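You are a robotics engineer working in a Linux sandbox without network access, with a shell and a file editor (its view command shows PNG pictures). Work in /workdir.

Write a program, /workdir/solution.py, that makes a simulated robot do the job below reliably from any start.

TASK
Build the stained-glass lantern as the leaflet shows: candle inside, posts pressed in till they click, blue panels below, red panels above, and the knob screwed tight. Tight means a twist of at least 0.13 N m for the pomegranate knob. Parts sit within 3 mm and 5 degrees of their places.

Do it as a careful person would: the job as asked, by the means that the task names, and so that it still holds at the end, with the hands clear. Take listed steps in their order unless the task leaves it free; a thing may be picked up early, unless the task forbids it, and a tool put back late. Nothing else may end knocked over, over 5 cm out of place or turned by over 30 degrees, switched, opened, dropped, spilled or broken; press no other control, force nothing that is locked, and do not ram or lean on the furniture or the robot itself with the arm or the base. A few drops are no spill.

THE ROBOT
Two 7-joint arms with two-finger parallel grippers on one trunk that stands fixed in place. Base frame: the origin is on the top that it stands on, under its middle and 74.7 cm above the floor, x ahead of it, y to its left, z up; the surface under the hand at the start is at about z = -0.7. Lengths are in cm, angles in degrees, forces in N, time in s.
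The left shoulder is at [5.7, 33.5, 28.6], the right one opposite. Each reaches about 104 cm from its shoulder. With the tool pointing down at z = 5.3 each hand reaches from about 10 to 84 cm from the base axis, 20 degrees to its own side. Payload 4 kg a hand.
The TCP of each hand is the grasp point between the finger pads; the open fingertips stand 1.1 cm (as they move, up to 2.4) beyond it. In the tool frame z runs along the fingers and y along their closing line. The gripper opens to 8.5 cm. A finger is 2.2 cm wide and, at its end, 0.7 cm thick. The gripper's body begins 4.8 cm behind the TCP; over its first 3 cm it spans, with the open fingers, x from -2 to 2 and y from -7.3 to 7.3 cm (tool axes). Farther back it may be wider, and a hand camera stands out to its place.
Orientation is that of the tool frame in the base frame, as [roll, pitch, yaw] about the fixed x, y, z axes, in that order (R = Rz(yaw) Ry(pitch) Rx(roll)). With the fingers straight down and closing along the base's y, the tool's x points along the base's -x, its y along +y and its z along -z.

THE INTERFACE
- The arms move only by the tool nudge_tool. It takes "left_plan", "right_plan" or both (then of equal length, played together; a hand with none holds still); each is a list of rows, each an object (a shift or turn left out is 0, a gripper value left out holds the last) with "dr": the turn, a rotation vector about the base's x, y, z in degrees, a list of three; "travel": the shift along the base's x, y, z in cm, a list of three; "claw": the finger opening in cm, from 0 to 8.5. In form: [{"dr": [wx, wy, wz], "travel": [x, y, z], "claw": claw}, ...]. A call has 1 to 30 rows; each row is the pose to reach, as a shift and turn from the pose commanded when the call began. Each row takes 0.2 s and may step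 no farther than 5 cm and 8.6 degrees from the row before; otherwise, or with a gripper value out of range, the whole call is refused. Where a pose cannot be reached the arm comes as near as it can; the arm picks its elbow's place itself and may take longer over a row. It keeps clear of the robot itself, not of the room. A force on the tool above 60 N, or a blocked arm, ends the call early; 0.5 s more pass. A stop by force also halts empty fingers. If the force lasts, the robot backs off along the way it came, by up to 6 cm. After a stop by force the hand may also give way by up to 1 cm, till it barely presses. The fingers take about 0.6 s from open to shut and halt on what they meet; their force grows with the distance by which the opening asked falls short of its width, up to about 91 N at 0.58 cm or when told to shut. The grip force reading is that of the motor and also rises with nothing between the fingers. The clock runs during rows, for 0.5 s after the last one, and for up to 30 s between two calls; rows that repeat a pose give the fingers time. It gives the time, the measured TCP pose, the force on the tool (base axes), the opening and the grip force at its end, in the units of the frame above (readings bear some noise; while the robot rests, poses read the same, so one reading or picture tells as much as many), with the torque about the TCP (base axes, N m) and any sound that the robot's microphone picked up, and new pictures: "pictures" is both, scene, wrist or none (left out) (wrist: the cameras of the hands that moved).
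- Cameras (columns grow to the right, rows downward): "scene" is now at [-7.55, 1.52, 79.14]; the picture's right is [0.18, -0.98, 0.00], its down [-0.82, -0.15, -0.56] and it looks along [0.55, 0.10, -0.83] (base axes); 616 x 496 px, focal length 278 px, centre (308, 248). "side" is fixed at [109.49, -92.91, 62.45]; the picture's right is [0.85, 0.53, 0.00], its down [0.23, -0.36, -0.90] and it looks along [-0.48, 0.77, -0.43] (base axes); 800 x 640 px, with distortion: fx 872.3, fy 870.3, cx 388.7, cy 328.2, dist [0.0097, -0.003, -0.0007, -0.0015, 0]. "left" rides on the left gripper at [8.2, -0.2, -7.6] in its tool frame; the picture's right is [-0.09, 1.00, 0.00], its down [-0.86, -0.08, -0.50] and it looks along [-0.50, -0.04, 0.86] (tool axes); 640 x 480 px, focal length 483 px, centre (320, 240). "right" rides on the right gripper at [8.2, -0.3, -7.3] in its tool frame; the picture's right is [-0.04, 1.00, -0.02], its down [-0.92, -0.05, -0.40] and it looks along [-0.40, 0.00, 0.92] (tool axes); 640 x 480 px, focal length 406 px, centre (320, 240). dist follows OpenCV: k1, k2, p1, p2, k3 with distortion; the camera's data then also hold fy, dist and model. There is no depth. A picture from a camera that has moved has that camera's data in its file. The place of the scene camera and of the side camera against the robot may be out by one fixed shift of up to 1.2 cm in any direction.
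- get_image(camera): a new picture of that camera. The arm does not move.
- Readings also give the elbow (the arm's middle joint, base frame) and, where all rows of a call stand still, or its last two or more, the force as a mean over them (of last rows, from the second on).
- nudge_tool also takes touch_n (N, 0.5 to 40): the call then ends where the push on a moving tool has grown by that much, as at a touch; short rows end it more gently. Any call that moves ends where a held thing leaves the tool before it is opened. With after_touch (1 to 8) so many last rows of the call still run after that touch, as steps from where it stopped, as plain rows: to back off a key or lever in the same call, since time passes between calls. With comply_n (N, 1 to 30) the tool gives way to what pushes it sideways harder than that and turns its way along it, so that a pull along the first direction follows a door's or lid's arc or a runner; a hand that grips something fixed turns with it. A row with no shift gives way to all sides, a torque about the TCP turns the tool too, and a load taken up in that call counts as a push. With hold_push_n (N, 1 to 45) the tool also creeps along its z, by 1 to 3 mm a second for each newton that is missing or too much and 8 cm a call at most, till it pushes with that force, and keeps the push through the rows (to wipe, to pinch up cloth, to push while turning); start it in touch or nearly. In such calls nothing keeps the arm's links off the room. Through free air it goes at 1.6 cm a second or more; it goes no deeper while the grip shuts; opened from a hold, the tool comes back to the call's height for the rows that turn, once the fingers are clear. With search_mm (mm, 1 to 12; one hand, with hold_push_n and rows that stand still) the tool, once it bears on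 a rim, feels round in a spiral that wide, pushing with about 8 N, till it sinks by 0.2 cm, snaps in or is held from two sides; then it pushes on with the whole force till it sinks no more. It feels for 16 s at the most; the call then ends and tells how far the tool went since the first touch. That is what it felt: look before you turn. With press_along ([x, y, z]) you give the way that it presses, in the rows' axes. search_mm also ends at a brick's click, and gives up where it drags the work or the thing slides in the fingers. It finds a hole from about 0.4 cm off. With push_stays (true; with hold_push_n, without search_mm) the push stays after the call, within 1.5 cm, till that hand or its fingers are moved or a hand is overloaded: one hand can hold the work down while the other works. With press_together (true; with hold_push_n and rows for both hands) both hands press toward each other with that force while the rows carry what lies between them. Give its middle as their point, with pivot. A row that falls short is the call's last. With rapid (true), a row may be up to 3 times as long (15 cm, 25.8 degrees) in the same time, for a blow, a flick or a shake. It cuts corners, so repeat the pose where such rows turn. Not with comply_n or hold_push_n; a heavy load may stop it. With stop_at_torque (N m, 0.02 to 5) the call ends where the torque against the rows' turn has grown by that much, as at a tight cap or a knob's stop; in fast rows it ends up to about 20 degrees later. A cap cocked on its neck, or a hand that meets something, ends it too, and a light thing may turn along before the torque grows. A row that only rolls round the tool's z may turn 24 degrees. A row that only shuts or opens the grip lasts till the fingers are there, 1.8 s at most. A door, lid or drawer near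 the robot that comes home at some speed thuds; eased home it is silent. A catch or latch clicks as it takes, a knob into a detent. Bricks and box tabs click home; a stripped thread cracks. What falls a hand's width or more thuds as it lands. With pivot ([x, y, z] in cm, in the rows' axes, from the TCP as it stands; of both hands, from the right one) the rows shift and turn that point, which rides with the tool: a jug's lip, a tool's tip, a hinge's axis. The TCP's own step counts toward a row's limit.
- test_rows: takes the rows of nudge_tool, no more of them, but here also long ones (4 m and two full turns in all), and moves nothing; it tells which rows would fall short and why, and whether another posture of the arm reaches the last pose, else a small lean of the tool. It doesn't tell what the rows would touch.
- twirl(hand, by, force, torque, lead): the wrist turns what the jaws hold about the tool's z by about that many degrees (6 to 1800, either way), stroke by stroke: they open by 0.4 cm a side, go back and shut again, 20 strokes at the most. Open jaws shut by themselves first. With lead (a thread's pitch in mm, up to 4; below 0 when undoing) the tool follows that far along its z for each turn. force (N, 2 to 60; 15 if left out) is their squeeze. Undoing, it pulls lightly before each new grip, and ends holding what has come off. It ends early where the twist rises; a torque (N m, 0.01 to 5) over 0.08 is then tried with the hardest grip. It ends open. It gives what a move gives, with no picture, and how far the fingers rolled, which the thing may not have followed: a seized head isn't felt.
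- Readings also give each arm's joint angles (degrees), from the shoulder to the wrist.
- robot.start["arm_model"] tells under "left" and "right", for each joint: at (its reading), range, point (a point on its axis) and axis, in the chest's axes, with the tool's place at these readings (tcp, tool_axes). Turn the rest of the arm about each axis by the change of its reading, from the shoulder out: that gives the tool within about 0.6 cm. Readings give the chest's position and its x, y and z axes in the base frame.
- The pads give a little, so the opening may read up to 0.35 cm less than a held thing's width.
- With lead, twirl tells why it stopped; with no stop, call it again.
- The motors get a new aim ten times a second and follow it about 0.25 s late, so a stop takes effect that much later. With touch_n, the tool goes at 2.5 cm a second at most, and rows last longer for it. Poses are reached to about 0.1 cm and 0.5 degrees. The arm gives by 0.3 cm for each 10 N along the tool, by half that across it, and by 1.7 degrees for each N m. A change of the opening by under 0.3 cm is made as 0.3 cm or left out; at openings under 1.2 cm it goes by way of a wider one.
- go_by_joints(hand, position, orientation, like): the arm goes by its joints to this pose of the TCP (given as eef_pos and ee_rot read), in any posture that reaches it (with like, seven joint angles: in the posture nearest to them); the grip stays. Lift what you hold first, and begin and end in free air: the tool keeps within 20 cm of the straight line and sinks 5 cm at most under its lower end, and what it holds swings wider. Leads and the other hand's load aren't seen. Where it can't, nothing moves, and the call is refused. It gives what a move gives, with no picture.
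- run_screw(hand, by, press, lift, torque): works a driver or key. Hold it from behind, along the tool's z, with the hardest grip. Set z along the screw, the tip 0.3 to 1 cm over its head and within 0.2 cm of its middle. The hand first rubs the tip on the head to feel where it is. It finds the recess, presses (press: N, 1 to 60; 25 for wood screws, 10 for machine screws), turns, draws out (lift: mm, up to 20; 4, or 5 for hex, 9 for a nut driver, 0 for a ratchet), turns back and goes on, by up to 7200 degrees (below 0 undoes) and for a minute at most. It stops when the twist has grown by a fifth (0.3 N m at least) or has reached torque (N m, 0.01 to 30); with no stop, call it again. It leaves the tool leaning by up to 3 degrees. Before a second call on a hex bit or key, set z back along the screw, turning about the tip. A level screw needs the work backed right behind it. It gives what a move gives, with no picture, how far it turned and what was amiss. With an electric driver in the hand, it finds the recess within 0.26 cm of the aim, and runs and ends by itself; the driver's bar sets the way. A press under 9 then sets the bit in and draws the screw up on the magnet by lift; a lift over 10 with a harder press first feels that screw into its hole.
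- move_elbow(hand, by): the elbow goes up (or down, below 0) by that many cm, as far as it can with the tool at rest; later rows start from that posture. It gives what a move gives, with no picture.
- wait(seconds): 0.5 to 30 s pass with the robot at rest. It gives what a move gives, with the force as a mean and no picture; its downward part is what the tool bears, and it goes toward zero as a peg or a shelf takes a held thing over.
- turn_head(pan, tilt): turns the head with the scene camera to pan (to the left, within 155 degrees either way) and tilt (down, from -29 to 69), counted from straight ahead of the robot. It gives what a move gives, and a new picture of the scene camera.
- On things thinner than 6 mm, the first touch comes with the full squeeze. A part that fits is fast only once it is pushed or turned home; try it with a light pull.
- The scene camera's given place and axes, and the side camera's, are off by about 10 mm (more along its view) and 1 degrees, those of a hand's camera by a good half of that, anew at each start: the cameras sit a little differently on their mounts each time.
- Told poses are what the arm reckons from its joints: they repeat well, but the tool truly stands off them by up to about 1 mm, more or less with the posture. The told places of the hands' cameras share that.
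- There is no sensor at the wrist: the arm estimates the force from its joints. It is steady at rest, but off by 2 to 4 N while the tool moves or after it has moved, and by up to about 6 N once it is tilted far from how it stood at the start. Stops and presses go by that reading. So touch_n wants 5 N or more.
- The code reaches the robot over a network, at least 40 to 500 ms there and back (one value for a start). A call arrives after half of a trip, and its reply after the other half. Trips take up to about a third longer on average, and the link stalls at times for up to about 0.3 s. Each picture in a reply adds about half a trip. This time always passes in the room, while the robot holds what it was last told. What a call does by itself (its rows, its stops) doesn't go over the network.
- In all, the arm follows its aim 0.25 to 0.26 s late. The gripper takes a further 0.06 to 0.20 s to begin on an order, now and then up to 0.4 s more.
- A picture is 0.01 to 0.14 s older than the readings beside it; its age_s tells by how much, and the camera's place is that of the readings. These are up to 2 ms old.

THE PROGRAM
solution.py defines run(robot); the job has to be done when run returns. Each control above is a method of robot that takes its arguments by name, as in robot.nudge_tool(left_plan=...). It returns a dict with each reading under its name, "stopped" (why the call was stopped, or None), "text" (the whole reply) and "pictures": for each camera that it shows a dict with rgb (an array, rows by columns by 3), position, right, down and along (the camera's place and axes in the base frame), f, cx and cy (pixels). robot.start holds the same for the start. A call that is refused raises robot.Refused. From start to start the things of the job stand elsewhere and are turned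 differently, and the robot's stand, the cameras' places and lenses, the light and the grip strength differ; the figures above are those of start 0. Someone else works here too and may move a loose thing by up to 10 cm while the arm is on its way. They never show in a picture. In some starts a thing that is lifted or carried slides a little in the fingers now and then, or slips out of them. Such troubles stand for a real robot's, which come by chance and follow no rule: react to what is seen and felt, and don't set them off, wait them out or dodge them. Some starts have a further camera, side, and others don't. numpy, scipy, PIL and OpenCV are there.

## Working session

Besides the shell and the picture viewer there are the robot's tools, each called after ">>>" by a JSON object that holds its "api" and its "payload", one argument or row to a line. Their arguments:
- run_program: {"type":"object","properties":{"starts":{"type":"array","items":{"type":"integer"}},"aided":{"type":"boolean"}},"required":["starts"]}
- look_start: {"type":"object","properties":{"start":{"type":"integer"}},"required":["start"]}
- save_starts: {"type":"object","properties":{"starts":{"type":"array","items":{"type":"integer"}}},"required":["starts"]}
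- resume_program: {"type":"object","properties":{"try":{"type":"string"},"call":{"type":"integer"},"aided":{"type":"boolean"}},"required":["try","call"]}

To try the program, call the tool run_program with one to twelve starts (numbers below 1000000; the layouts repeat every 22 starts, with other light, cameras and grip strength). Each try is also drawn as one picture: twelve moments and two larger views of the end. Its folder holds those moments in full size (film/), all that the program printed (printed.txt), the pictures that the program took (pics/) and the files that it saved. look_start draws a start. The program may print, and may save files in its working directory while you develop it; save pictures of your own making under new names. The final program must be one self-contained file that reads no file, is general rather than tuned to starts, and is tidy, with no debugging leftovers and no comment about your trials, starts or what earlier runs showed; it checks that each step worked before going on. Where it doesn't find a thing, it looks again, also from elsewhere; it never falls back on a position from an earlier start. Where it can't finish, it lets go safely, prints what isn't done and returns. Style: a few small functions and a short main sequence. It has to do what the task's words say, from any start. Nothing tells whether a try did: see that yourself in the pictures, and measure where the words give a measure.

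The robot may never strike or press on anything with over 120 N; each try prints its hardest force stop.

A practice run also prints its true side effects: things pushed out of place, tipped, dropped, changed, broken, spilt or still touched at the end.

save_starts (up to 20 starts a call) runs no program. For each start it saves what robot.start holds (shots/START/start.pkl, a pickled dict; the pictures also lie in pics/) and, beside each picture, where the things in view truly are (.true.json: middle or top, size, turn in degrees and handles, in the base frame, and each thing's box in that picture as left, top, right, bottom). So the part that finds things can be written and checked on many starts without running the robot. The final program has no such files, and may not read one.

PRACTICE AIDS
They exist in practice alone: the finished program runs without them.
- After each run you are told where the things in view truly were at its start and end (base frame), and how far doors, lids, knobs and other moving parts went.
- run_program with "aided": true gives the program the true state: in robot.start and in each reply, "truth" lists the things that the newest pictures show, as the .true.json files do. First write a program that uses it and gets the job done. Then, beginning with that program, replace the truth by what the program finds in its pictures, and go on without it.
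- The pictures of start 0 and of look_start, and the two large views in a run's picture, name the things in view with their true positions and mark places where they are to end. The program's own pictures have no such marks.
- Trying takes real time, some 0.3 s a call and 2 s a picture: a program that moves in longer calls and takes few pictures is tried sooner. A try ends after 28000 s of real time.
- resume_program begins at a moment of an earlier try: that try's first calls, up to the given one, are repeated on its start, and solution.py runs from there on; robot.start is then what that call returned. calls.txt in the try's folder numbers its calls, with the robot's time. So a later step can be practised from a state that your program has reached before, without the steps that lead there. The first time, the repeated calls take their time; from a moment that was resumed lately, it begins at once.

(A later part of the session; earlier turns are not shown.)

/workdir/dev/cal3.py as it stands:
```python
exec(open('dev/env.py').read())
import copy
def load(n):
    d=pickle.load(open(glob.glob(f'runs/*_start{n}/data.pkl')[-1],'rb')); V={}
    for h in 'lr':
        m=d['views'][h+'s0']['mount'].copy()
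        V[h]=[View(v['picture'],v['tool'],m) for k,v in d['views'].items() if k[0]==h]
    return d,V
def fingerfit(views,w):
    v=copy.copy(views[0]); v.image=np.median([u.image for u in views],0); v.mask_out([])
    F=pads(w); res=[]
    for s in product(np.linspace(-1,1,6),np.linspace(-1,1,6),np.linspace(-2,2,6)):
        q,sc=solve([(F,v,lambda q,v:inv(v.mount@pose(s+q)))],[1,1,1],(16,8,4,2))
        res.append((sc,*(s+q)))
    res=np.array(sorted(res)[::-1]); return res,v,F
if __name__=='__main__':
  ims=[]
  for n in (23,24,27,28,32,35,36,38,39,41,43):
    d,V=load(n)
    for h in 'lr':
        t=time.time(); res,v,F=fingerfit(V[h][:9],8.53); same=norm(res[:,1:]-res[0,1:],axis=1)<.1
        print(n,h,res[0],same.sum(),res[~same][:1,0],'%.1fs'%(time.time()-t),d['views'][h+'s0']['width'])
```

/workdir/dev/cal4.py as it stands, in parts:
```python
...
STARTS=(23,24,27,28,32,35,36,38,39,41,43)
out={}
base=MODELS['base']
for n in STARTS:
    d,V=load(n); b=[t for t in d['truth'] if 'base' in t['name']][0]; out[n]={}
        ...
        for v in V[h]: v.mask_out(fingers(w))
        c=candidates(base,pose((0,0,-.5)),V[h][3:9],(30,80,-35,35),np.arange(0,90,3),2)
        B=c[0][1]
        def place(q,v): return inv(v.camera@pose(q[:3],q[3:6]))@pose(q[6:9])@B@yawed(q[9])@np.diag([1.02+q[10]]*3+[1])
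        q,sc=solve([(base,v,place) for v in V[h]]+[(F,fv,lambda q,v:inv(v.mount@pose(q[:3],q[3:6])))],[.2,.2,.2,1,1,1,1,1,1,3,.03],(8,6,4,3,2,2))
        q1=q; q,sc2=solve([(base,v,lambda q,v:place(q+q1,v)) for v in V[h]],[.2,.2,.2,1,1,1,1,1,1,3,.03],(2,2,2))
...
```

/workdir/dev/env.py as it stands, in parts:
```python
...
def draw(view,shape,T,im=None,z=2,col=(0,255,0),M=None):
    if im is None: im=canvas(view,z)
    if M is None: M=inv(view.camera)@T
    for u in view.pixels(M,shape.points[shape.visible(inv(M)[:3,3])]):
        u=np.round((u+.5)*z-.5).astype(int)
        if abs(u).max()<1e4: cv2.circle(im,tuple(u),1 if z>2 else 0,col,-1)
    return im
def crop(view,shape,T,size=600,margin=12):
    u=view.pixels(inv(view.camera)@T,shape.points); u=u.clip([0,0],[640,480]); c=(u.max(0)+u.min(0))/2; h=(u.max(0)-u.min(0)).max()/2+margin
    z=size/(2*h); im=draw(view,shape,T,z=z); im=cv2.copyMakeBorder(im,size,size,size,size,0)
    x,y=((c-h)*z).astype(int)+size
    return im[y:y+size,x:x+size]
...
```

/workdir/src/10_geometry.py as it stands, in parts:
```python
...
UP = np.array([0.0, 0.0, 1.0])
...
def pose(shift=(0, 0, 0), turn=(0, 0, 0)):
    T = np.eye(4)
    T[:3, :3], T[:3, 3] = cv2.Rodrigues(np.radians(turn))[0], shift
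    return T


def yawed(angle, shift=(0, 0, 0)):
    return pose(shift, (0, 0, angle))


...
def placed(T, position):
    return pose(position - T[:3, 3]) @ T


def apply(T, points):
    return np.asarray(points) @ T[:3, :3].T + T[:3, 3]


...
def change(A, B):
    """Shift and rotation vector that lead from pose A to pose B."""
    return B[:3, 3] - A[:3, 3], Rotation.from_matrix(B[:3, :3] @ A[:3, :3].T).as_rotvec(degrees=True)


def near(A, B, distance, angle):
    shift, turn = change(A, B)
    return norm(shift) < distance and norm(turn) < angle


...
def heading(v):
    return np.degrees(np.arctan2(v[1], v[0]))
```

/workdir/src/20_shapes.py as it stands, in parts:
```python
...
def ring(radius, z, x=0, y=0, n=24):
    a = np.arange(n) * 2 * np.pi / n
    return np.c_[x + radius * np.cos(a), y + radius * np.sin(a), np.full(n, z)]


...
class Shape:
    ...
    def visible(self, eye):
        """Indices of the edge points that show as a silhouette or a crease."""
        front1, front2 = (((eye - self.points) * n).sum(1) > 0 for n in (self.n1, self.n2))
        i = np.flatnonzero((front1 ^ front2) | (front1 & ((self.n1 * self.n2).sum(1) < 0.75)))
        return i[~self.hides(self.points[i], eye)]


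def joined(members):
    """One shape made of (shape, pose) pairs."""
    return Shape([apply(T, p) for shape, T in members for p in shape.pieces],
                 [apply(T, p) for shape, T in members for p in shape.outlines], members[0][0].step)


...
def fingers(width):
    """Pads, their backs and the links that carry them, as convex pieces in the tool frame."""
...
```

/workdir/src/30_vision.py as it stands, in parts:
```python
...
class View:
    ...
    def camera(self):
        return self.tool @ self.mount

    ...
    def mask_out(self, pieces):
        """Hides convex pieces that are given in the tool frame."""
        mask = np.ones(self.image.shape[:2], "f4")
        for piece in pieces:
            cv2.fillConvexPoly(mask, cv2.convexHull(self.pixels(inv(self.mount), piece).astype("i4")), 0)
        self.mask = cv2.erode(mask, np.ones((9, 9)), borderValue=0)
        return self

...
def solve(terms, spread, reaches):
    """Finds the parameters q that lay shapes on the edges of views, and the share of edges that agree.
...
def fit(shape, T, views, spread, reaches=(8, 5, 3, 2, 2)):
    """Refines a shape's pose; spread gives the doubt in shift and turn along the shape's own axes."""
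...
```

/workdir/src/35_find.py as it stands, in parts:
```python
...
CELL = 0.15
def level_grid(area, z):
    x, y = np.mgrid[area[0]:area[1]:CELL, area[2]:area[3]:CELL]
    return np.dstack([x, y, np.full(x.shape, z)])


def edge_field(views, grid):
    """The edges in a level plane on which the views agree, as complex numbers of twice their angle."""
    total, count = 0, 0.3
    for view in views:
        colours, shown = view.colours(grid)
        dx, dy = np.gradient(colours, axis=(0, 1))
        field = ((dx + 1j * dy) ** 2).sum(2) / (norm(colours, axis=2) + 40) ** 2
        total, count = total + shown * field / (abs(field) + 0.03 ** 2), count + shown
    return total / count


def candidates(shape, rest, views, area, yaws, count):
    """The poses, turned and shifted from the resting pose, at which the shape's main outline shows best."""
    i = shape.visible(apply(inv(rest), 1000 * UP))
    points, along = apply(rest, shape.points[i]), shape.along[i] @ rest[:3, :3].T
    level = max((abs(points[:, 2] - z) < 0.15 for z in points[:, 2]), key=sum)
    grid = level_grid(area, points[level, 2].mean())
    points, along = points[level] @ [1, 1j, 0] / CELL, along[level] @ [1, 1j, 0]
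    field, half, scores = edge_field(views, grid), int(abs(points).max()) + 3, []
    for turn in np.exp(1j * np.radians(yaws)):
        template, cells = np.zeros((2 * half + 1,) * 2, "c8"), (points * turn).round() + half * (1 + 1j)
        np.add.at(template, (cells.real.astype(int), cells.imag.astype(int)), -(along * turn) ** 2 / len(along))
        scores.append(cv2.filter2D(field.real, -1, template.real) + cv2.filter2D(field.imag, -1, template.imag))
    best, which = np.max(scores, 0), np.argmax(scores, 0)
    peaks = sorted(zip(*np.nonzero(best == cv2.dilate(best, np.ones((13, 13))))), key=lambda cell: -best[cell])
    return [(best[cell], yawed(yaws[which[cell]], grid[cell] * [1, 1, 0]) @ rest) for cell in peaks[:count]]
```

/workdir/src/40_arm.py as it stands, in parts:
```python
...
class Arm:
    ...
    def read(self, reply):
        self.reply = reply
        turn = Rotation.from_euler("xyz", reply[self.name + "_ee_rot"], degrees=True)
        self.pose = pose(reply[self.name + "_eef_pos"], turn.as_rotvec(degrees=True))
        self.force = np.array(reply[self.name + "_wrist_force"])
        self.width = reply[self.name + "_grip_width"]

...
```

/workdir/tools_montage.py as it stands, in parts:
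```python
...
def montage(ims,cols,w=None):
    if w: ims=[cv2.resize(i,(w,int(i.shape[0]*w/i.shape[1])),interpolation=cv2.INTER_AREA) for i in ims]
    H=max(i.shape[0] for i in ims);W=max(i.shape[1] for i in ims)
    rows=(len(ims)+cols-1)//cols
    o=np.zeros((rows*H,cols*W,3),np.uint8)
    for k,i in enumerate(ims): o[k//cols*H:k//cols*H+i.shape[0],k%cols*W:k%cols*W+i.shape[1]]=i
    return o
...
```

```bash
cd /workdir && python3 - <<'E'
s=open('dev/cal4.py').read()
s=s.replace("""c=candidates(base,pose((0,0,-.5)),V[h][3:9],(30,80,-35,35),np.arange(0,90,3),2)
        B=c[0][1]""","""c=sorted([fit(S,T,V[h][3:9],(1,1,1,0,0,3))[::-1] for S in bases for _,T in candidates(S,pose((0,0,-.5)),V[h][3:9],(30,80,-35,35),np.arange(0,90,3),3)],key=lambda x:-x[0])
        B=c[0][1]; c=[c[0]]+[x for x in c if not near(x[1],B,1,999)]""").replace("for n in STARTS","bases=[joined([(base,np.diag([s,s,s,1]))]) for s in (.99,1.04)]\nfor n in STARTS")
open('dev/cal4.py','w').write(s)
s=open('src/35_find.py').read()
s=s.replace("scores.append(cv2.filter2D(field.real, -1, template.real) + cv2.filter2D(field.imag, -1, template.imag))","""score = cv2.filter2D(field.real, -1, template.real) + cv2.filter2D(field.imag, -1, template.imag)
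        scores.append(cv2.GaussianBlur(score, (0, 0), 0.7))""")
open('src/35_find.py','w').write(s)
E
python3 dev/cal4.py | cut -c1-16,55-70,110- | paste - - 
cat > dev/det0.py <<'E'
__name__='x'
exec(open('dev/cal3.py').read())
CAL=pickle.load(open('tmp/cal.pkl','rb'))
def calibrated(n):
    d,V=load(n)
    for h in 'lr':
        V[h][0].mount[:]=CAL[n][h][0]
        for v in V[h]: v.mask_out(fingers(8.53))
    return d,V,CAL[n]['l'][1],(CAL[n]['l'][2]+CAL[n]['r'][2])/2
E
cat > dev/det1.py <<'E'
exec(open('dev/det0.py').read())
K={'candle':('l',[0],1),'knob':('l',[0],1),'post':('l',np.arange(0,90,10),4),'frame':('l',np.arange(0,90,3),1),'roof':('l',np.arange(0,90,3),1),'panel':('r',np.arange(0,180,4),8),'rail':('r',np.arange(0,180,4),4)}
for kind in sys.argv[1:]:
  for n in CAL:
    d,V,B,s=calibrated(n); h,yaws,cnt=K[kind]; S=joined([(MODELS[kind],np.diag([s,s,s,1]))]); t=time.time()
    area=(10,82,-12,65) if h=='l' else (10,82,-68,5); res=[]
    for z in (0,.75):
        rest=pose((0,0,B[2,3]+z-S.points[:,2].min()))
        for sc,T in candidates(S,rest,V[h][:9],area,yaws,cnt+4):
            F,f=fit(S,T,V[h][:9],(.5,.5,.4,1,1 if kind!='rail' else 5,5),(5,3,2,2))
            res.append((f,sc,F))
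    res.sort(key=lambda r:-r[0]*r[1]); keep=[]
    for r in res:
        if not any(near(r[2],k[2],1.2,999) for k in keep): keep.append(r)
    tr=[np.array(x['centre']) for x in d['truth'] if kind in x['name']]
    print(kind,n,' '.join('%s%.2f/%.2f'%('' if not tr else '*' if min(norm(c[:2]-F[:2,3]) for c in tr)<.4 else '!',f,sc) for f,sc,F in keep[:cnt+2]),'%.1fs'%(time.time()-t))
E
python3 dev/det1.py candle knob post frame > tmp/o1.txt & python3 dev/det1.py roof panel rail; wait; cat tmp/o1.txt
```

```text
23 l 0.54 0.35 [c 0.81 0.82 nof rr [-0.04  0.03  0.09] -0.08 2.2s	23 r 0.67 0.34 [c 0.77 0.78 nof rr [ 0.06 -0.04 -0.06] -0.02 1.9s
24 l 0.56 0.30 [c 0.78 0.80 nof rr [0.08 0.15 0.1 ] 0.01 2.2s	24 r 0.63 0.32 [c 0.78 0.79 nof rr [-0.1   0.16  0.11] -0.01 1.9s
27 l 0.59 0.32 [c 0.81 0.82 nof rr [-0.08  0.    0.06] 0.01 2.3s	27 r 0.49 0.29 [c 0.65 0.66 nof rr [0.03 0.29 0.09] 0.09 2.2s
28 l 0.65 0.29 [c 0.81 0.81 nof rr [ 0.02 -0.03 -0.  ] -0.00 1.9s	28 r 0.65 0.31 [c 0.79 0.79 nof rr [0.03 0.06 0.06] 0.01 2.3s
32 l 0.70 0.36 [c 0.75 0.76 nof rr [-0.08 -0.13  0.03] 0.01 2.2s	32 r 0.76 0.34 [c 0.83 0.84 nof rr [-0.02 -0.04  0.05] -0.01 2.1s
35 l 0.69 0.37 [c 0.79 0.79 nof rr [ 0.02 -0.05  0.06] -0.01 2.2s	35 r 0.54 0.29 [c 0.80 0.80 nof rr [-0.06 -0.02  0.02] -0.01 2.0s
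36 l 0.77 0.51 [c 0.78 0.79 nof rr [ 0.15  0.06 -0.05] -0.02 2.2s	36 r 0.75 0.38 [c 0.78 0.79 nof rr [0.01 0.01 0.07] -0.06 2.1s
38 l 0.50 0.27 [c 0.79 0.80 nof rr [-0.07 -0.07  0.03] -0.08 2.3s	38 r 0.60 0.30 [c 0.82 0.83 nof rr [-0.04 -0.09  0.04] -0.08 2.1s
39 l 0.54 0.27 [c 0.79 0.80 nof rr [-0.07 -0.05  0.09] -0.05 2.3s	39 r 0.57 0.29 [c 0.80 0.80 nof rr [-0.03 -0.03  0.03] -0.05 1.9s
41 l 0.53 0.34 [c 0.79 0.80 nof rr [ 0.18 -0.04  0.17] -0.04 2.1s	41 r 0.54 0.37 [c 0.81 0.82 nof rr [ 0.06 -0.07  0.11] -0.05 2.0s
43 l 0.53 0.29 [c 0.79 0.79 nof rr [-0.02 -0.03  0.09] -0.02 2.0s	43 r 0.71 0.29 [c 0.82 0.83 nof rr [ 0.06 -0.05  0.05] -0.02 1.8s
roof 23 *0.73/0.74 !0.40/0.57 !0.38/0.49 2.1s
roof 24 *0.70/0.72 !0.35/0.54 !0.36/0.51 2.1s
roof 27 *0.75/0.70 !0.36/0.52 !0.34/0.47 2.1s
roof 28 *0.76/0.73 !0.33/0.52 !0.33/0.48 2.1s
roof 32 !0.66/0.61 !0.35/0.55 !0.34/0.55 2.2s
roof 35 *0.72/0.69 !0.42/0.55 !0.39/0.55 2.0s
roof 36 *0.68/0.68 !0.36/0.48 !0.35/0.49 2.1s
roof 38 *0.63/0.68 !0.37/0.50 !0.35/0.50 2.2s
roof 39 *0.71/0.73 !0.38/0.49 !0.36/0.48 2.1s
roof 41 *0.68/0.68 !0.39/0.51 !0.41/0.45 2.1s
roof 43 *0.71/0.71 !0.36/0.52 !0.32/0.53 2.2s
panel 23 *0.62/0.63 *0.62/0.63 *0.65/0.59 *0.61/0.62 *0.56/0.65 *0.61/0.59 *0.57/0.59 *0.57/0.57 *0.59/0.54 *0.55/0.57 2.0s
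panel 24 *0.61/0.64 *0.57/0.68 *0.53/0.70 *0.56/0.66 *0.59/0.60 *0.56/0.63 *0.51/0.66 *0.55/0.62 !0.37/0.45 !0.35/0.42 2.1s
panel 27 *0.56/0.68 *0.55/0.65 *0.56/0.63 *0.51/0.68 *0.53/0.66 *0.52/0.63 *0.52/0.60 *0.52/0.60 *0.46/0.61 !0.28/0.51 2.2s
panel 28 *0.65/0.72 *0.64/0.71 *0.62/0.70 *0.62/0.69 *0.63/0.64 *0.62/0.64 *0.62/0.63 *0.61/0.57 !0.44/0.51 !0.33/0.49 2.0s
panel 32 *0.70/0.72 *0.64/0.70 *0.63/0.61 *0.67/0.58 *0.65/0.59 *0.62/0.61 *0.63/0.58 *0.60/0.60 !0.15/0.50 !0.15/0.48 2.1s
panel 35 *0.64/0.68 *0.63/0.66 *0.60/0.66 *0.61/0.62 *0.60/0.60 *0.63/0.57 *0.56/0.57 *0.52/0.57 *0.55/0.53 !0.22/0.58 2.0s
panel 36 *0.61/0.62 *0.63/0.60 *0.58/0.62 *0.57/0.63 *0.55/0.61 *0.56/0.59 *0.54/0.59 *0.56/0.55 !0.43/0.48 !0.34/0.44 2.1s
panel 38 *0.61/0.69 *0.60/0.70 *0.61/0.67 *0.55/0.69 *0.62/0.62 *0.59/0.63 *0.53/0.65 *0.57/0.58 !0.32/0.48 !0.29/0.46 2.2s
panel 39 *0.68/0.65 *0.59/0.69 *0.61/0.65 *0.59/0.63 *0.53/0.68 *0.55/0.65 *0.60/0.57 *0.54/0.59 !0.19/0.52 !0.22/0.45 1.9s
panel 41 *0.71/0.65 *0.64/0.70 *0.63/0.68 *0.67/0.63 *0.65/0.64 *0.64/0.63 *0.62/0.64 *0.65/0.53 !0.30/0.59 !0.25/0.58 1.9s
panel 43 *0.65/0.70 *0.65/0.70 *0.64/0.63 *0.59/0.68 *0.64/0.60 *0.61/0.58 *0.58/0.61 *0.57/0.61 !0.38/0.45 !0.31/0.45 1.9s
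rail 23 *0.73/0.60 *0.73/0.59 !0.60/0.55 !0.56/0.56 !0.55/0.56 !0.57/0.52 1.8s
rail 24 *0.71/0.58 *0.70/0.56 !0.60/0.58 !0.56/0.60 *0.62/0.52 !0.51/0.59 1.9s
rail 27 *0.68/0.64 *0.60/0.52 *0.59/0.52 !0.46/0.53 !0.48/0.50 !0.41/0.54 2.1s
rail 28 *0.79/0.61 *0.75/0.60 *0.73/0.57 !0.63/0.58 !0.55/0.57 !0.57/0.53 2.0s
rail 32 *0.81/0.66 *0.79/0.64 *0.78/0.64 *0.76/0.61 !0.61/0.48 !0.50/0.54 2.0s
rail 35 *0.74/0.63 *0.74/0.61 *0.71/0.59 *0.70/0.55 !0.60/0.58 !0.57/0.57 2.1s
rail 36 *0.75/0.64 *0.72/0.57 !0.63/0.59 !0.60/0.60 *0.69/0.50 !0.56/0.56 2.0s
rail 38 *0.73/0.63 *0.72/0.58 *0.72/0.57 *0.70/0.56 !0.63/0.62 !0.61/0.60 2.0s
rail 39 *0.73/0.64 *0.74/0.57 *0.71/0.59 !0.61/0.56 !0.63/0.54 !0.55/0.60 1.9s
rail 41 *0.91/0.60 *0.82/0.62 *0.79/0.59 *0.76/0.55 !0.64/0.62 !0.65/0.58 1.9s
rail 43 *0.78/0.65 *0.77/0.60 *0.72/0.56 !0.66/0.60 !0.62/0.57 !0.58/0.61 1.9s
candle 23 *0.54/0.55 !0.30/0.37 !0.39/0.23 0.6s
candle 24 *0.58/0.72 !0.32/0.31 !0.33/0.30 0.5s
candle 27 *0.65/0.76 !0.34/0.35 !0.37/0.29 0.5s
candle 28 *0.52/0.69 !0.34/0.31 !0.33/0.33 0.5s
candle 32 *0.54/0.78 !0.34/0.35 !0.33/0.36 0.5s
candle 35 *0.55/0.78 !0.39/0.29 !0.47/0.24 0.5s
candle 36 *0.64/0.78 !0.36/0.35 !0.30/0.25 0.5s
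candle 38 *0.48/0.71 !0.39/0.34 !0.35/0.35 0.5s
candle 39 *0.59/0.79 !0.40/0.36 !0.30/0.39 0.5s
candle 41 *0.57/0.70 !0.32/0.32 !0.34/0.29 0.5s
candle 43 *0.61/0.84 !0.32/0.30 !0.28/0.31 0.5s
knob 23 0.53/0.64 0.35/0.39 0.33/0.40 0.5s
knob 24 0.57/0.79 0.26/0.35 0.28/0.32 0.5s
knob 27 0.61/0.66 0.43/0.30 0.35/0.38 0.5s
knob 28 0.53/0.71 0.34/0.32 0.30/0.31 0.5s
knob 32 0.63/0.72 0.34/0.43 0.33/0.39 0.5s
knob 35 0.61/0.70 0.45/0.34 0.40/0.36 0.5s
knob 36 0.64/0.69 0.45/0.41 0.33/0.33 0.5s
knob 38 0.60/0.73 0.59/0.37 0.25/0.37 0.5s
knob 39 0.65/0.74 0.30/0.38 0.28/0.35 0.6s
knob 41 0.59/0.68 0.36/0.40 0.41/0.34 0.5s
knob 43 0.58/0.69 0.35/0.32 0.31/0.33 0.5s
post 23 0.68/0.19 0.69/0.18 0.70/0.17 0.73/0.13 0.16/0.14 0.13/0.14 1.0s
post 24 0.67/0.13 0.59/0.13 0.31/0.12 0.24/0.12 0.21/0.13 0.20/0.13 0.9s
post 27 0.70/0.14 0.62/0.13 0.45/0.15 0.35/0.13 0.25/0.13 0.22/0.14 1.0s
post 28 0.71/0.16 0.69/0.15 0.69/0.13 0.33/0.13 0.23/0.13 0.21/0.12 0.9s
post 32 0.64/0.20 0.64/0.13 0.60/0.13 0.24/0.12 0.21/0.14 0.22/0.13 1.0s
post 35 0.71/0.18 0.73/0.13 0.72/0.13 0.26/0.12 0.23/0.12 0.20/0.12 1.0s
post 36 0.70/0.13 0.28/0.12 0.24/0.14 0.26/0.11 0.22/0.13 0.21/0.13 0.9s
post 38 0.66/0.19 0.68/0.14 0.45/0.14 0.27/0.14 0.28/0.13 0.21/0.14 1.0s
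post 39 0.70/0.16 0.71/0.15 0.44/0.12 0.27/0.16 0.26/0.14 0.24/0.13 0.9s
post 41 0.70/0.15 0.69/0.12 0.67/0.12 0.51/0.14 0.25/0.14 0.26/0.12 1.0s
post 43 0.67/0.19 0.66/0.12 0.43/0.13 0.39/0.12 0.26/0.16 0.29/0.12 0.9s
frame 23 *0.82/0.68 !0.36/0.31 !0.40/0.28 1.4s
frame 24 *0.75/0.60 !0.40/0.33 !0.40/0.30 1.5s
frame 27 *0.77/0.63 !0.40/0.28 !0.40/0.27 1.5s
frame 28 *0.80/0.60 !0.40/0.32 !0.38/0.28 1.4s
frame 32 *0.75/0.71 !0.34/0.30 !0.35/0.28 1.4s
frame 35 *0.85/0.67 !0.45/0.28 !0.41/0.30 1.3s
frame 36 *0.76/0.63 !0.40/0.30 !0.39/0.28 1.5s
frame 38 *0.75/0.68 !0.38/0.30 !0.35/0.30 1.6s
frame 39 *0.79/0.64 !0.43/0.33 !0.43/0.29 1.5s
frame 41 *0.80/0.61 !0.41/0.29 !0.41/0.29 1.5s
frame 43 *0.76/0.68 !0.38/0.28 !0.32/0.32 1.3s
```

```bash
cd /workdir && python3 - <<'E'
s=open('dev/cal4.py').read()
s=s.replace("fit(S,T,V[h][3:9],(1,1,1,0,0,3))[::-1] for S in bases","(*fit(S,T,V[h][3:9],(1,1,1,0,0,3))[::-1],s) for s,S in bases.items()").replace("bases=[joined([(base,np.diag([s,s,s,1]))]) for s in (.99,1.04)]","bases={s:joined([(base,np.diag([s,s,s,1]))]) for s in (.98,1.02,1.06)}").replace("1.02+","c[0][2]+").replace("(8,6,4,3,2,2)","(8,6,5,4,3,3,2,2)")
open('dev/cal4.py','w').write(s)
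s=open('src/35_find.py').read()
a=s.index('def edge_field')
s=s[:a]+'''def evidence(views, grid):
    """What the views agree on in a level plane: edges (as vectors of twice their angle) and dark spots."""
    edges, lightest, count = 0, 0, 0.3
    for view in views:
        colours, shown = view.colours(grid)
        (dx, dy), light = np.gradient(colours, axis=(0, 1)), norm(colours, axis=2) + 40
        edge = ((dx + 1j * dy) ** 2).sum(2) / light ** 2
        edges, count = edges + shown * edge / (abs(edge) + 0.03 ** 2), count + shown
        lightest = np.maximum(lightest, light * shown)
    darkness = 1 - lightest / (cv2.blur(lightest, (35, 35)) + 1)
    return np.array([edges.real / count, edges.imag / count, np.tanh(3 * darkness)]) * (count > 2)


def candidates(shape, rest, views, area, yaws, count, dark=0):
    """The poses, turned and shifted from the resting pose, at which the shape's main outline shows best."""
    i = shape.visible(apply(inv(rest), 1000 * UP))
    points, along = apply(rest, shape.points[i]), shape.along[i] @ rest[:3, :3].T
    level = max((abs(points[:, 2] - z) < 0.15 for z in points[:, 2]), key=sum)
    grid = level_grid(area, points[level, 2].mean())
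    points, along = points[level] @ [1, 1j, 0] / CELL, along[level] @ [1, 1j, 0]
    fields, half, scores = evidence(views, grid), int(abs(points).max()) + 3, []
    for turn in np.exp(1j * np.radians(yaws)):
        cells, edge = (points * turn).round() + half * (1 + 1j), -(along * turn) ** 2
        templates = (np.histogram2d(cells.real, cells.imag, range(2 * half + 2), weights=weights)[0] / len(edge)
                     for weights in (edge.real, edge.imag, dark * abs(edge)))
        score = sum(cv2.filter2D(field, -1, template) for field, template in zip(fields, templates))
        scores.append(cv2.GaussianBlur(score, (0, 0), 0.7))
    best, which = np.max(scores, 0), np.argmax(scores, 0)
    peaks = np.argwhere((best == cv2.dilate(best, np.ones((13, 13)))) & (best > 0.15))
    peaks = sorted(map(tuple, peaks), key=lambda cell: -best[cell])[:count]
    return [(best[cell], yawed(yaws[which[cell]], grid[cell] * [1, 1, 0]) @ rest) for cell in peaks]


'''
open('src/35_find.py','w').write(s)
s=open('dev/det1.py').read()
s=s.replace("yaws,cnt+4)","yaws,cnt+6,kind in ('post','rail','knob'))")
s=s.replace("            F,f=fit(","            if kind=='rail' and any(abs(apply(inv(yawed(x['yaw'],x['centre'])),T[:3,3])[:2]/[5,1]).max()<1 for x in d['truth'] if 'panel' in x['name']): continue\n            F,f=fit(")
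open('dev/det1.py','w').write(s)
E
python3 dev/cal4.py | grep -o 'sc 0...' | paste -s ; python3 dev/det1.py knob post > tmp/o1.txt & python3 dev/det1.py rail; wait; cat tmp/o1.txt
```

```text
sc 0.81	sc 0.77	sc 0.78	sc 0.78	sc 0.81	sc 0.65	sc 0.81	sc 0.79	sc 0.75	sc 0.83	sc 0.79	sc 0.80	sc 0.78	sc 0.78	sc 0.79	sc 0.82	sc 0.79	sc 0.80	sc 0.79	sc 0.81	sc 0.79	sc 0.82
rail 23 *0.73/1.16 *0.73/1.01 *0.58/1.10 *0.55/0.96 !0.56/0.88 !0.49/0.89 2.8s
rail 24 *0.70/1.02 *0.67/1.02 *0.71/0.94 *0.62/1.00 !0.60/0.90 !0.56/0.92 2.7s
rail 27 *0.68/1.16 *0.59/0.98 *0.61/0.91 *0.60/0.87 !0.37/0.91 !0.37/0.80 2.9s
rail 28 *0.75/1.10 *0.79/1.05 *0.73/1.06 !0.63/0.91 !0.51/0.94 !0.46/0.97 2.7s
rail 32 *0.78/1.14 *0.79/1.10 *0.81/1.07 *0.76/0.99 !0.47/0.92 !0.47/0.93 2.7s
rail 35 *0.74/1.02 *0.74/0.97 *0.71/0.93 *0.70/0.93 !0.51/0.92 !0.42/0.95 2.6s
rail 36 *0.75/1.18 *0.72/1.07 *0.69/0.96 !0.60/0.84 !0.51/0.90 !0.47/0.92 2.7s
rail 38 *0.73/1.16 *0.72/1.14 *0.72/1.09 *0.70/1.00 !0.61/0.99 !0.58/1.00 3.0s
rail 39 *0.73/1.16 *0.65/1.08 *0.74/0.93 *0.71/0.94 !0.52/1.00 !0.34/0.82 2.6s
rail 41 *0.79/1.19 *0.82/1.09 *0.91/0.97 *0.76/1.12 !0.64/1.03 !0.64/0.90 2.6s
rail 43 *0.78/1.18 *0.77/1.16 *0.77/1.07 *0.72/1.01 !0.66/0.97 !0.50/0.98 2.7s
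knob 23 0.53/1.24 0.34/0.85 0.38/0.75 0.7s
knob 24 0.57/1.42 0.41/1.02 0.37/0.94 0.6s
knob 27 0.61/1.24 0.48/1.03 0.33/0.83 0.6s
knob 28 0.53/1.24 0.34/0.73 0.32/0.72 0.6s
knob 32 0.63/1.37 0.36/1.13 0.34/0.81 0.6s
knob 35 0.61/1.23 0.46/1.09 0.42/0.85 0.6s
knob 36 0.64/1.15 0.41/0.71 0.32/0.86 0.6s
knob 38 0.60/1.40 0.38/0.99 0.41/0.90 0.6s
knob 39 0.65/1.42 0.43/0.79 0.35/0.98 0.6s
knob 41 0.59/1.10 0.44/1.04 0.38/0.79 0.6s
knob 43 0.58/1.08 0.40/1.11 0.33/0.80 0.6s
post 23 0.70/0.79 0.73/0.74 0.69/0.77 0.68/0.76 0.20/0.61 0.17/0.55 1.3s
post 24 0.67/0.72 0.68/0.70 0.66/0.70 0.67/0.67 0.25/0.53 0.21/0.62 1.3s
post 27 0.70/0.77 0.68/0.75 0.62/0.82 0.69/0.69 0.44/0.77 0.22/0.51 1.4s
post 28 0.74/0.76 0.71/0.78 0.69/0.78 0.69/0.76 0.15/0.71 0.20/0.51 1.4s
post 32 0.64/0.73 0.64/0.70 0.60/0.73 0.62/0.68 0.22/0.50 0.18/0.55 1.3s
post 35 0.71/0.76 0.73/0.73 0.70/0.73 0.72/0.70 0.21/0.68 0.20/0.68 1.4s
post 36 0.70/0.78 0.69/0.71 0.68/0.67 0.65/0.68 0.24/0.70 0.21/0.68 1.4s
post 38 0.66/0.85 0.68/0.77 0.65/0.71 0.64/0.70 0.19/0.66 0.21/0.56 1.3s
post 39 0.71/0.78 0.70/0.79 0.71/0.73 0.70/0.66 0.23/0.59 0.21/0.50 1.4s
post 41 0.70/0.76 0.67/0.77 0.67/0.76 0.69/0.70 0.46/0.75 0.28/0.51 1.3s
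post 43 0.67/0.78 0.66/0.75 0.65/0.73 0.63/0.67 0.20/0.60 0.14/0.62 1.3s
```

```bash
cd /workdir && python3 - <<'E'
s=open('dev/det1.py').read()
s=s.replace("for kind in sys","ims=[]\nfor kind in sys")
s+='''    for f,sc,F in keep[:cnt+1]:
        if tr and min(norm(c[:2]-F[:2,3]) for c in tr)>.4:
            v=min(V[h][:9],key=lambda v:norm(v.camera[:2,3]+[5,0]-F[:2,3])); ims.append(crop(v,S,F,300,25)); cv2.putText(ims[-1],f'{n} false %.2f'%f,(5,20),0,.7,(255,0,0),2)
    for x in d['truth']:
        if kind in x['name'] and min(norm(x['centre'][:2]-F[:2,3]) for _,_,F in keep[:cnt])>.4:
            F=yawed(x['yaw'],x['centre']); v=min(V[h][:9],key=lambda v:norm(v.camera[:2,3]+[5,0]-F[:2,3])); ims.append(crop(v,S,F,300,25)); cv2.putText(ims[-1],f'{n} missed {x["tilt"]}',(5,20),0,.7,(0,0,255),2)
d,V,B,s=calibrated(27); S=joined([(MODELS['base'],np.diag([s,s,s,1]))])
ims+=[crop(v,S,B,300) for v in V['r'][7:]]
cv2.imwrite('tmp/a.png',montage(ims,6))
'''
open('dev/det1.py','w').write(s)
E
python3 dev/det1.py rail >/dev/null
```

```text
(no output)
```

View /workdir/tmp/a.png

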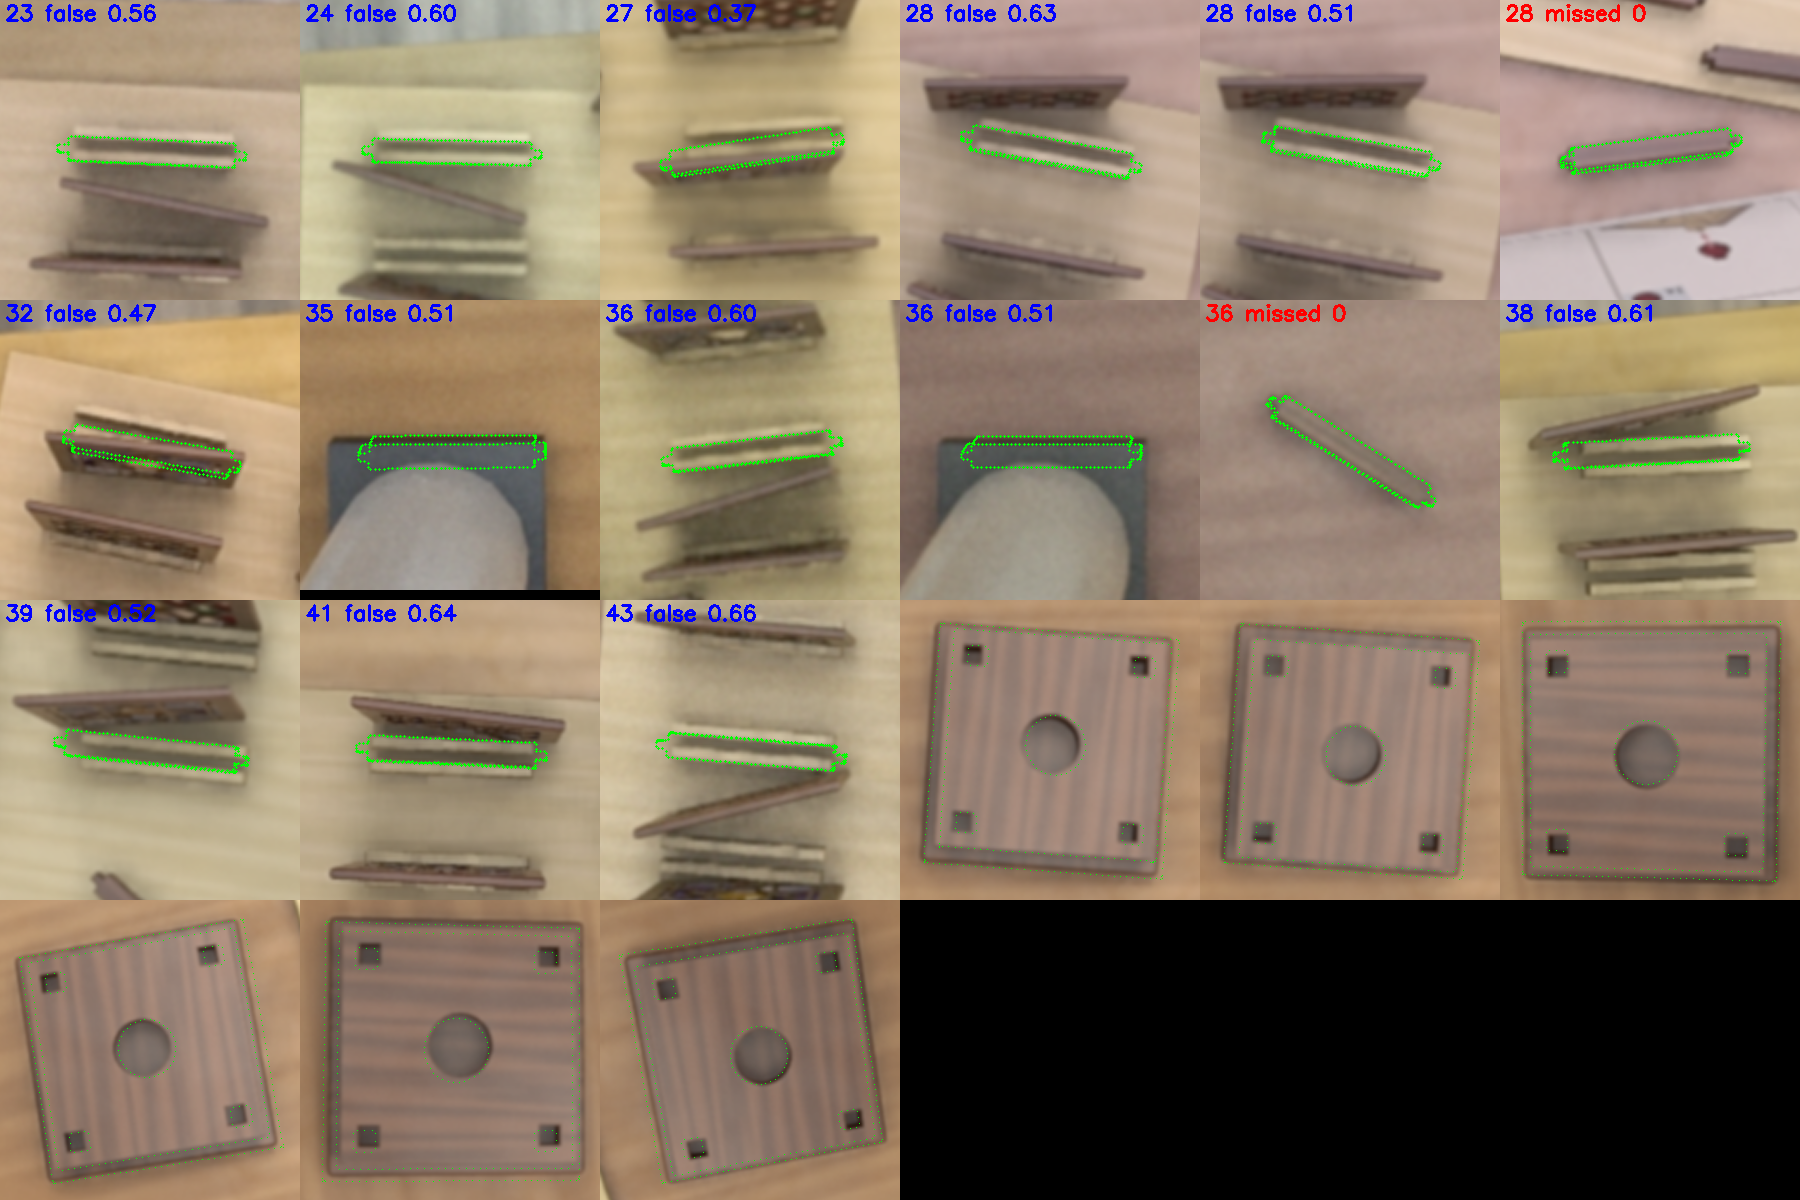

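```bash
cd /workdir && python3 - <<'E'
s=open('dev/cal4.py').read()
a=s.index("        def place")
s=s[:a]+'''        ref=V[h][7].tool; R=[]
        for tilt in product((-.8,0,.8),(-.8,0,.8),(0,)):
            def fix(q): return pose(q[:3],q[3:6]+tilt)
            def stand(q): return placed(B,apply(ref@fix(q)@inv(ref),B[:3,3])+q[6:9])@yawed(q[9])
            def place(q,v): return inv(v.tool@fix(q)@v.mount)@stand(q)@np.diag([c[0][2]+q[10]]*3+[1])
            q,sc=solve([(base,v,place) for v in V[h][3:]]+[(F,fv,lambda q,v:inv(fix(q)@v.mount))],[.1,.1,.1,1,1,1,1,1,1,3,.03],(8,6,4,3,2,2))
            R.append((sc,fix(q)@m,stand(q),c[0][2]+q[10],q[:3],q[3:6]+tilt))
        R.sort(key=lambda r:-r[0]); r=R[0]
        print(n,h,np.round([x[0] for x in R[:5]],2),r[4].round(2),r[5].round(2),'err',(r[2][:3,3]-[*b['centre'][:2],b['foot_top_z'][0]]).round(2),'%.2f'%(r[3]*14.7-b['size'][0]),'%.1fs'%(time.time()-t))
        out[n][h]=r[1:4]
pickle.dump(out,open('tmp/cal.pkl','wb'))
'''
open('dev/cal4.py','w').write(s)
E
cat > dev/det2.py <<'E'
exec(open('dev/det0.py').read())
def tint(views,points):
    c=np.vstack([c[s>.9] for c,s in (v.colours(points[None]) for v in views)]+[np.ones((1,3))])
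    r,g,b=np.log(c+5).T
    return np.median([r-g,g-b],1)
for n in CAL:
    d,V,B,s=calibrated(n); V=V['r'][:9]; S=joined([(MODELS['rail'],np.diag([s,s,s,1]))]); t=time.time(); res=[]
    wood=tint(V,apply(B,ring(4*s,2.8*s,n=60)))
    for z in (0,.75):
        for sc,T in candidates(S,pose((0,0,B[2,3]+z+.56*s)),V,(13,82,-68,5),np.arange(0,180,4),50):
            if any(abs(apply(inv(yawed(x['yaw'],x['centre'])),T[:3,3])[:2]/([5,1] if 'panel' in x['name'] else [8,8])).max()<1 for x in d['truth'] if 'panel' in x['name'] or 'base' in x['name']): continue
            P=np.array(list(product(np.linspace(-3.5,3.5,9),(-.3,0,.3),[.56])))*s
            if norm(tint(V,apply(T,P))-wood)>.2: continue
            F,f=max((fit(S,T@pose(turn=(a,0,0)),V,(.5,.4,.4,1,5,5),(5,3,2,2)) for a in (0,90)),key=lambda x:x[1])
            res.append((f,sc,F,tint(V,apply(yawed(heading(F[:3,0]),F[:3,3]),P))-wood))
    res.sort(key=lambda r:-r[0]); keep=[]
    for r in res:
        if not any(near(r[2],k[2],2,999) for k in keep): keep.append(r)
    tr=[np.array(x['centre']) for x in d['truth'] if 'rail' in x['name']]
    print(n,wood.round(2),' '.join('%s%.2f/%.2f(%.2f %.2f)%s'%('*' if min(norm(c[:2]-F[:2,3]) for c in tr)<.4 else '!',f,sc,*c,'S'*int(F[2,2]<.7)) for f,sc,F,c in keep[:6]),len(res),'%.1fs'%(time.time()-t))
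E
python3 dev/cal4.py; python3 dev/det2.py
```

```text
23 l [0.81 0.81 0.81 0.81 0.81] [ 0.01  0.01 -0.01] [-0.47  0.82  0.01] err [-0.04  0.03  0.09] -0.08 3.9s
23 r [0.78 0.78 0.78 0.78 0.78] [0.   0.   0.04] [-0.38 -0.11  0.04] err [ 0.05 -0.04  0.03] -0.04 3.7s
24 l [0.79 0.79 0.79 0.79 0.79] [-0.    0.01  0.  ] [-0.1  -0.08  0.38] err [0.08 0.15 0.09] 0.01 3.9s
24 r [0.79 0.79 0.79 0.79 0.66] [0.   0.   0.05] [0.72 0.41 0.17] err [-0.1   0.16  0.11] -0.01 3.6s
27 l [0.81 0.81 0.81 0.81 0.81] [ 0.01  0.02 -0.03] [ 0.28 -0.22  0.77] err [-0.08  0.    0.06] 0.01 3.9s
27 r [0.67 0.67 0.67 0.67 0.67] [-0.01 -0.   -0.01] [-0.25 -0.48 -0.1 ] err [0.02 0.29 0.14] 0.08 3.9s
28 l [0.81 0.81 0.81 0.81 0.65] [-0.    0.01  0.06] [-0.52 -0.15  0.07] err [ 0.02 -0.03 -0.  ] -0.00 3.6s
28 r [0.78 0.78 0.78 0.78 0.78] [0.01 0.   0.  ] [0.09 0.56 0.16] err [0.03 0.06 0.05] 0.01 4.0s
32 l [0.76 0.76 0.76 0.76 0.76] [0.   0.01 0.  ] [0.65 0.22 0.4 ] err [-0.08 -0.13  0.01] 0.02 4.0s
32 r [0.84 0.84 0.84 0.84 0.84] [-0.    0.01  0.05] [-0.14 -0.09  0.17] err [-0.02 -0.04  0.04] -0.00 3.9s
35 l [0.79 0.79 0.79 0.79 0.79] [ 0.   -0.01 -0.  ] [-0.48 -0.14 -0.34] err [ 0.02 -0.05  0.07] -0.01 4.0s
35 r [0.8 0.8 0.8 0.8 0.8] [-0.01  0.02 -0.03] [-0.01 -0.42  0.47] err [-0.06 -0.02  0.02] -0.01 3.9s
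36 l [0.78 0.78 0.78 0.78 0.78] [-0.    0.   -0.02] [-0.31 -0.17  0.07] err [ 0.14  0.06 -0.02] -0.03 4.0s
36 r [0.78 0.78 0.78 0.78 0.78] [ 0.01 -0.01  0.01] [-0.3   0.17 -0.27] err [0.01 0.01 0.07] -0.06 3.8s
38 l [0.79 0.79 0.79 0.79 0.79] [ 0.    0.04 -0.06] [-0.32  0.38  0.64] err [-0.07 -0.08  0.02] -0.07 4.1s
38 r [0.82 0.82 0.82 0.82 0.82] [-0.01 -0.    0.02] [-0.37 -0.74 -0.2 ] err [-0.04 -0.09  0.04] -0.08 4.1s
39 l [0.8 0.8 0.8 0.8 0.8] [ 0.   -0.03  0.02] [-0.18  0.28 -0.69] err [-0.07 -0.05  0.07] -0.05 4.4s
39 r [0.8 0.8 0.8 0.8 0.8] [-0.   -0.    0.03] [-0.32 -0.27 -0.16] err [-0.03 -0.03  0.03] -0.05 4.0s
41 l [0.79 0.79 0.79 0.79 0.79] [ 0.01 -0.02  0.01] [ 0.07  0.   -0.45] err [ 0.18 -0.04  0.17] -0.04 4.3s
41 r [0.81 0.81 0.81 0.81 0.81] [ 0.01 -0.    0.02] [-0.19  0.19 -0.14] err [ 0.06 -0.07  0.13] -0.05 4.1s
43 l [0.79 0.79 0.79 0.79 0.79] [-0.   -0.02 -0.03] [ 0.07  0.08 -0.52] err [-0.02 -0.03  0.09] -0.02 4.0s
43 r [0.83 0.83 0.83 0.83 0.83] [-0.    0.01  0.04] [-0.42  0.02  0.06] err [ 0.06 -0.05  0.05] -0.02 4.0s
23 [0.27 0.06] *0.74/0.57(-0.05 -0.01) *0.73/0.55(-0.01 0.02) *0.67/0.52(0.01 0.01)S !0.63/0.46(-0.01 0.03)S !0.60/0.56(-0.10 0.13) !0.58/0.53(-0.10 0.14)S 50 4.4s
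24 [0.17 0.14] *0.71/0.58(-0.04 -0.00) *0.70/0.56(-0.04 0.00) *0.67/0.51(-0.05 -0.01) *0.62/0.52(0.01 0.04) !0.61/0.58(-0.11 0.14)S !0.57/0.55(-0.11 0.14)S 67 5.1s
27 [0.27 0.16] *0.65/0.63(-0.03 -0.01) *0.61/0.47(0.01 0.01) *0.58/0.51(0.00 0.02) *0.57/0.52(0.02 0.01) !0.49/0.41(-0.17 0.01)S !0.42/0.41(-0.18 -0.01) 50 4.9s
28 [0.25 0.02] *0.79/0.58(-0.03 -0.03) *0.75/0.60(0.02 -0.01) *0.73/0.55(0.00 -0.01) !0.65/0.55(-0.10 0.14)S *0.62/0.48(0.01 -0.01) !0.58/0.50(-0.08 0.14)S 68 5.3s
32 [0.34 0.21] *0.81/0.66(-0.03 -0.05) *0.79/0.50(-0.00 -0.04) *0.78/0.57(-0.04 -0.06) *0.76/0.61(-0.00 -0.03) !0.61/0.48(-0.09 0.09) !0.50/0.36(0.00 0.19) 26 3.6s
35 [0.26 0.09] *0.74/0.53(-0.08 0.03) *0.74/0.57(-0.08 0.03) *0.71/0.41(-0.04 0.05) *0.70/0.55(-0.08 0.02) !0.35/0.41(-0.18 0.03)S !0.30/0.37(-0.17 -0.07) 35 3.8s
36 [0.23 0.24] *0.75/0.64(-0.04 -0.05) *0.72/0.56(-0.06 -0.06) *0.69/0.50(-0.06 -0.09) !0.63/0.58(-0.11 0.15) !0.62/0.61(-0.11 0.14)S *0.59/0.44(-0.02 -0.06) 61 5.2s
38 [0.24 0.19] *0.73/0.63(-0.04 -0.03) *0.72/0.51(-0.07 -0.05) *0.72/0.57(-0.07 -0.05) *0.70/0.56(-0.03 -0.02) !0.64/0.56(-0.13 0.13)S !0.63/0.62(-0.12 0.15)S 52 4.5s
39 [0.24 0.13] *0.75/0.40(-0.02 -0.04) *0.74/0.49(-0.03 -0.04)S *0.73/0.58(-0.05 -0.03) *0.71/0.60(-0.02 -0.03) !0.64/0.54(-0.15 0.12)S !0.56/0.60(-0.13 0.14)S 67 5.0s
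41 [0.26 0.09] *0.91/0.50(-0.01 0.00) *0.82/0.62(0.02 0.01) *0.79/0.58(0.00 -0.00) *0.76/0.55(-0.03 -0.03) !0.65/0.58(-0.12 0.16)S !0.44/0.38(-0.19 -0.05) 37 3.8s
43 [0.22 0.1 ] *0.78/0.61(-0.01 0.02) *0.77/0.46(-0.02 -0.00) *0.77/0.58(-0.01 0.01) *0.72/0.56(0.00 0.02) !0.67/0.60(-0.11 0.14)S !0.58/0.61(-0.09 0.15) 69 5.0s
```

```bash
cd /workdir && python3 - <<'E'
exec(open('dev/det0.py').read())
d,V,B,s=calibrated(27); s=CAL[27]['l'][2]; S=joined([(MODELS['base'],np.diag([s,s,s,1]))])
for h in 'lr':
  B=CAL[27][h][1]
  for v in V[h][3:]:
    T,f=fit(S,B,[v],(1,1,0,0,0,3)); T2,f2=fit(S,T,[v],(1,1,1,0,0,3)); print(h,change(B,T)[0][:2],'%.2f %.2f'%(change(B,T)[1][2],f),change(B,T2)[0],'%.2f'%f2)
print([ (k,v['picture'].get('age_s')) for k,v in d['views'].items() if k[0]=='r'], d['views']['rs0']['picture'].keys())
res,v,F=fingerfit(V['r'][:9],8.53); print(res[:3])
cv2.imwrite('tmp/a.png',draw(v,F,None,z=2.5,M=inv(v.mount))[720:])
E
```

```text
l [0.005 0.014] 0.01 0.84 [ 0.002 -0.132 -0.233] 0.87
l [-0.016 -0.023] 0.03 0.84 [ 0.009 -0.115 -0.163] 0.86
l [-0.027  0.011] 0.08 0.85 [ 0.141 -0.21  -0.389] 0.88
l [0.018 0.038] 0.03 0.88 [0.007 0.044 0.026] 0.88
l [0.009 0.006] 0.05 0.87 [0.005 0.011 0.019] 0.87
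l [-0.007  0.005] 0.02 0.82 [-0.008  0.007  0.006] 0.82
l [-0.003  0.007] -0.03 0.84 [-0.009  0.016  0.059] 0.83
l [-0.019 -0.006] -0.01 0.76 [-0.021 -0.005  0.045] 0.76
l [ 0.021 -0.022] 0.03 0.76 [ 0.02  -0.02   0.045] 0.75
l [ 0.006 -0.02 ] 0.01 0.85 [ 0.005 -0.018  0.011] 0.85
r [-0.034 -0.085] -0.13 0.74 [-0.01  -0.114  0.192] 0.75
r [ 0.02  -0.016] -0.04 0.73 [-0.016 -0.047  0.202] 0.75
r [ 0.011 -0.045] -0.06 0.76 [-0.078 -0.085  0.206] 0.78
r [-0.102  0.048] 0.01 0.77 [-0.136  0.054  0.084] 0.77
r [-0.02   0.016] 0.01 0.75 [-0.058  0.033  0.178] 0.77
r [-0.032 -0.009] 0.03 0.74 [0.006 0.015 0.246] 0.78
r [-0.139 -0.024] 0.08 0.72 [-0.147 -0.033  0.088] 0.72
r [0.024 0.042] 0.01 0.71 [0.023 0.032 0.124] 0.72
r [0.132 0.028] -0.01 0.63 [0.14  0.005 0.292] 0.71
r [ 0.006 -0.003] 0.05 0.69 [-0.005 -0.031  0.25 ] 0.77
[('rs0', 0.137), ('rs1', 0.134), ('rs2', 0.123), ('rs3', 0.133), ('rs4', 0.118), ('rs5', 0.128), ('rs6', 0.138), ('rs7', 0.114), ('rs8', 0.124), ('rc0', 0.125), ('rc1', 0.121), ('rc2', 0.121), ('rc3', 0.124)] dict_keys(['position', 'right', 'down', 'along', 'f', 'cx', 'cy', 'age_s', 'rgb'])
[[ 0.695  0.    -0.006  0.014]
 [ 0.694  0.    -0.006  0.014]
 [ 0.694  0.    -0.006  0.014]]
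```

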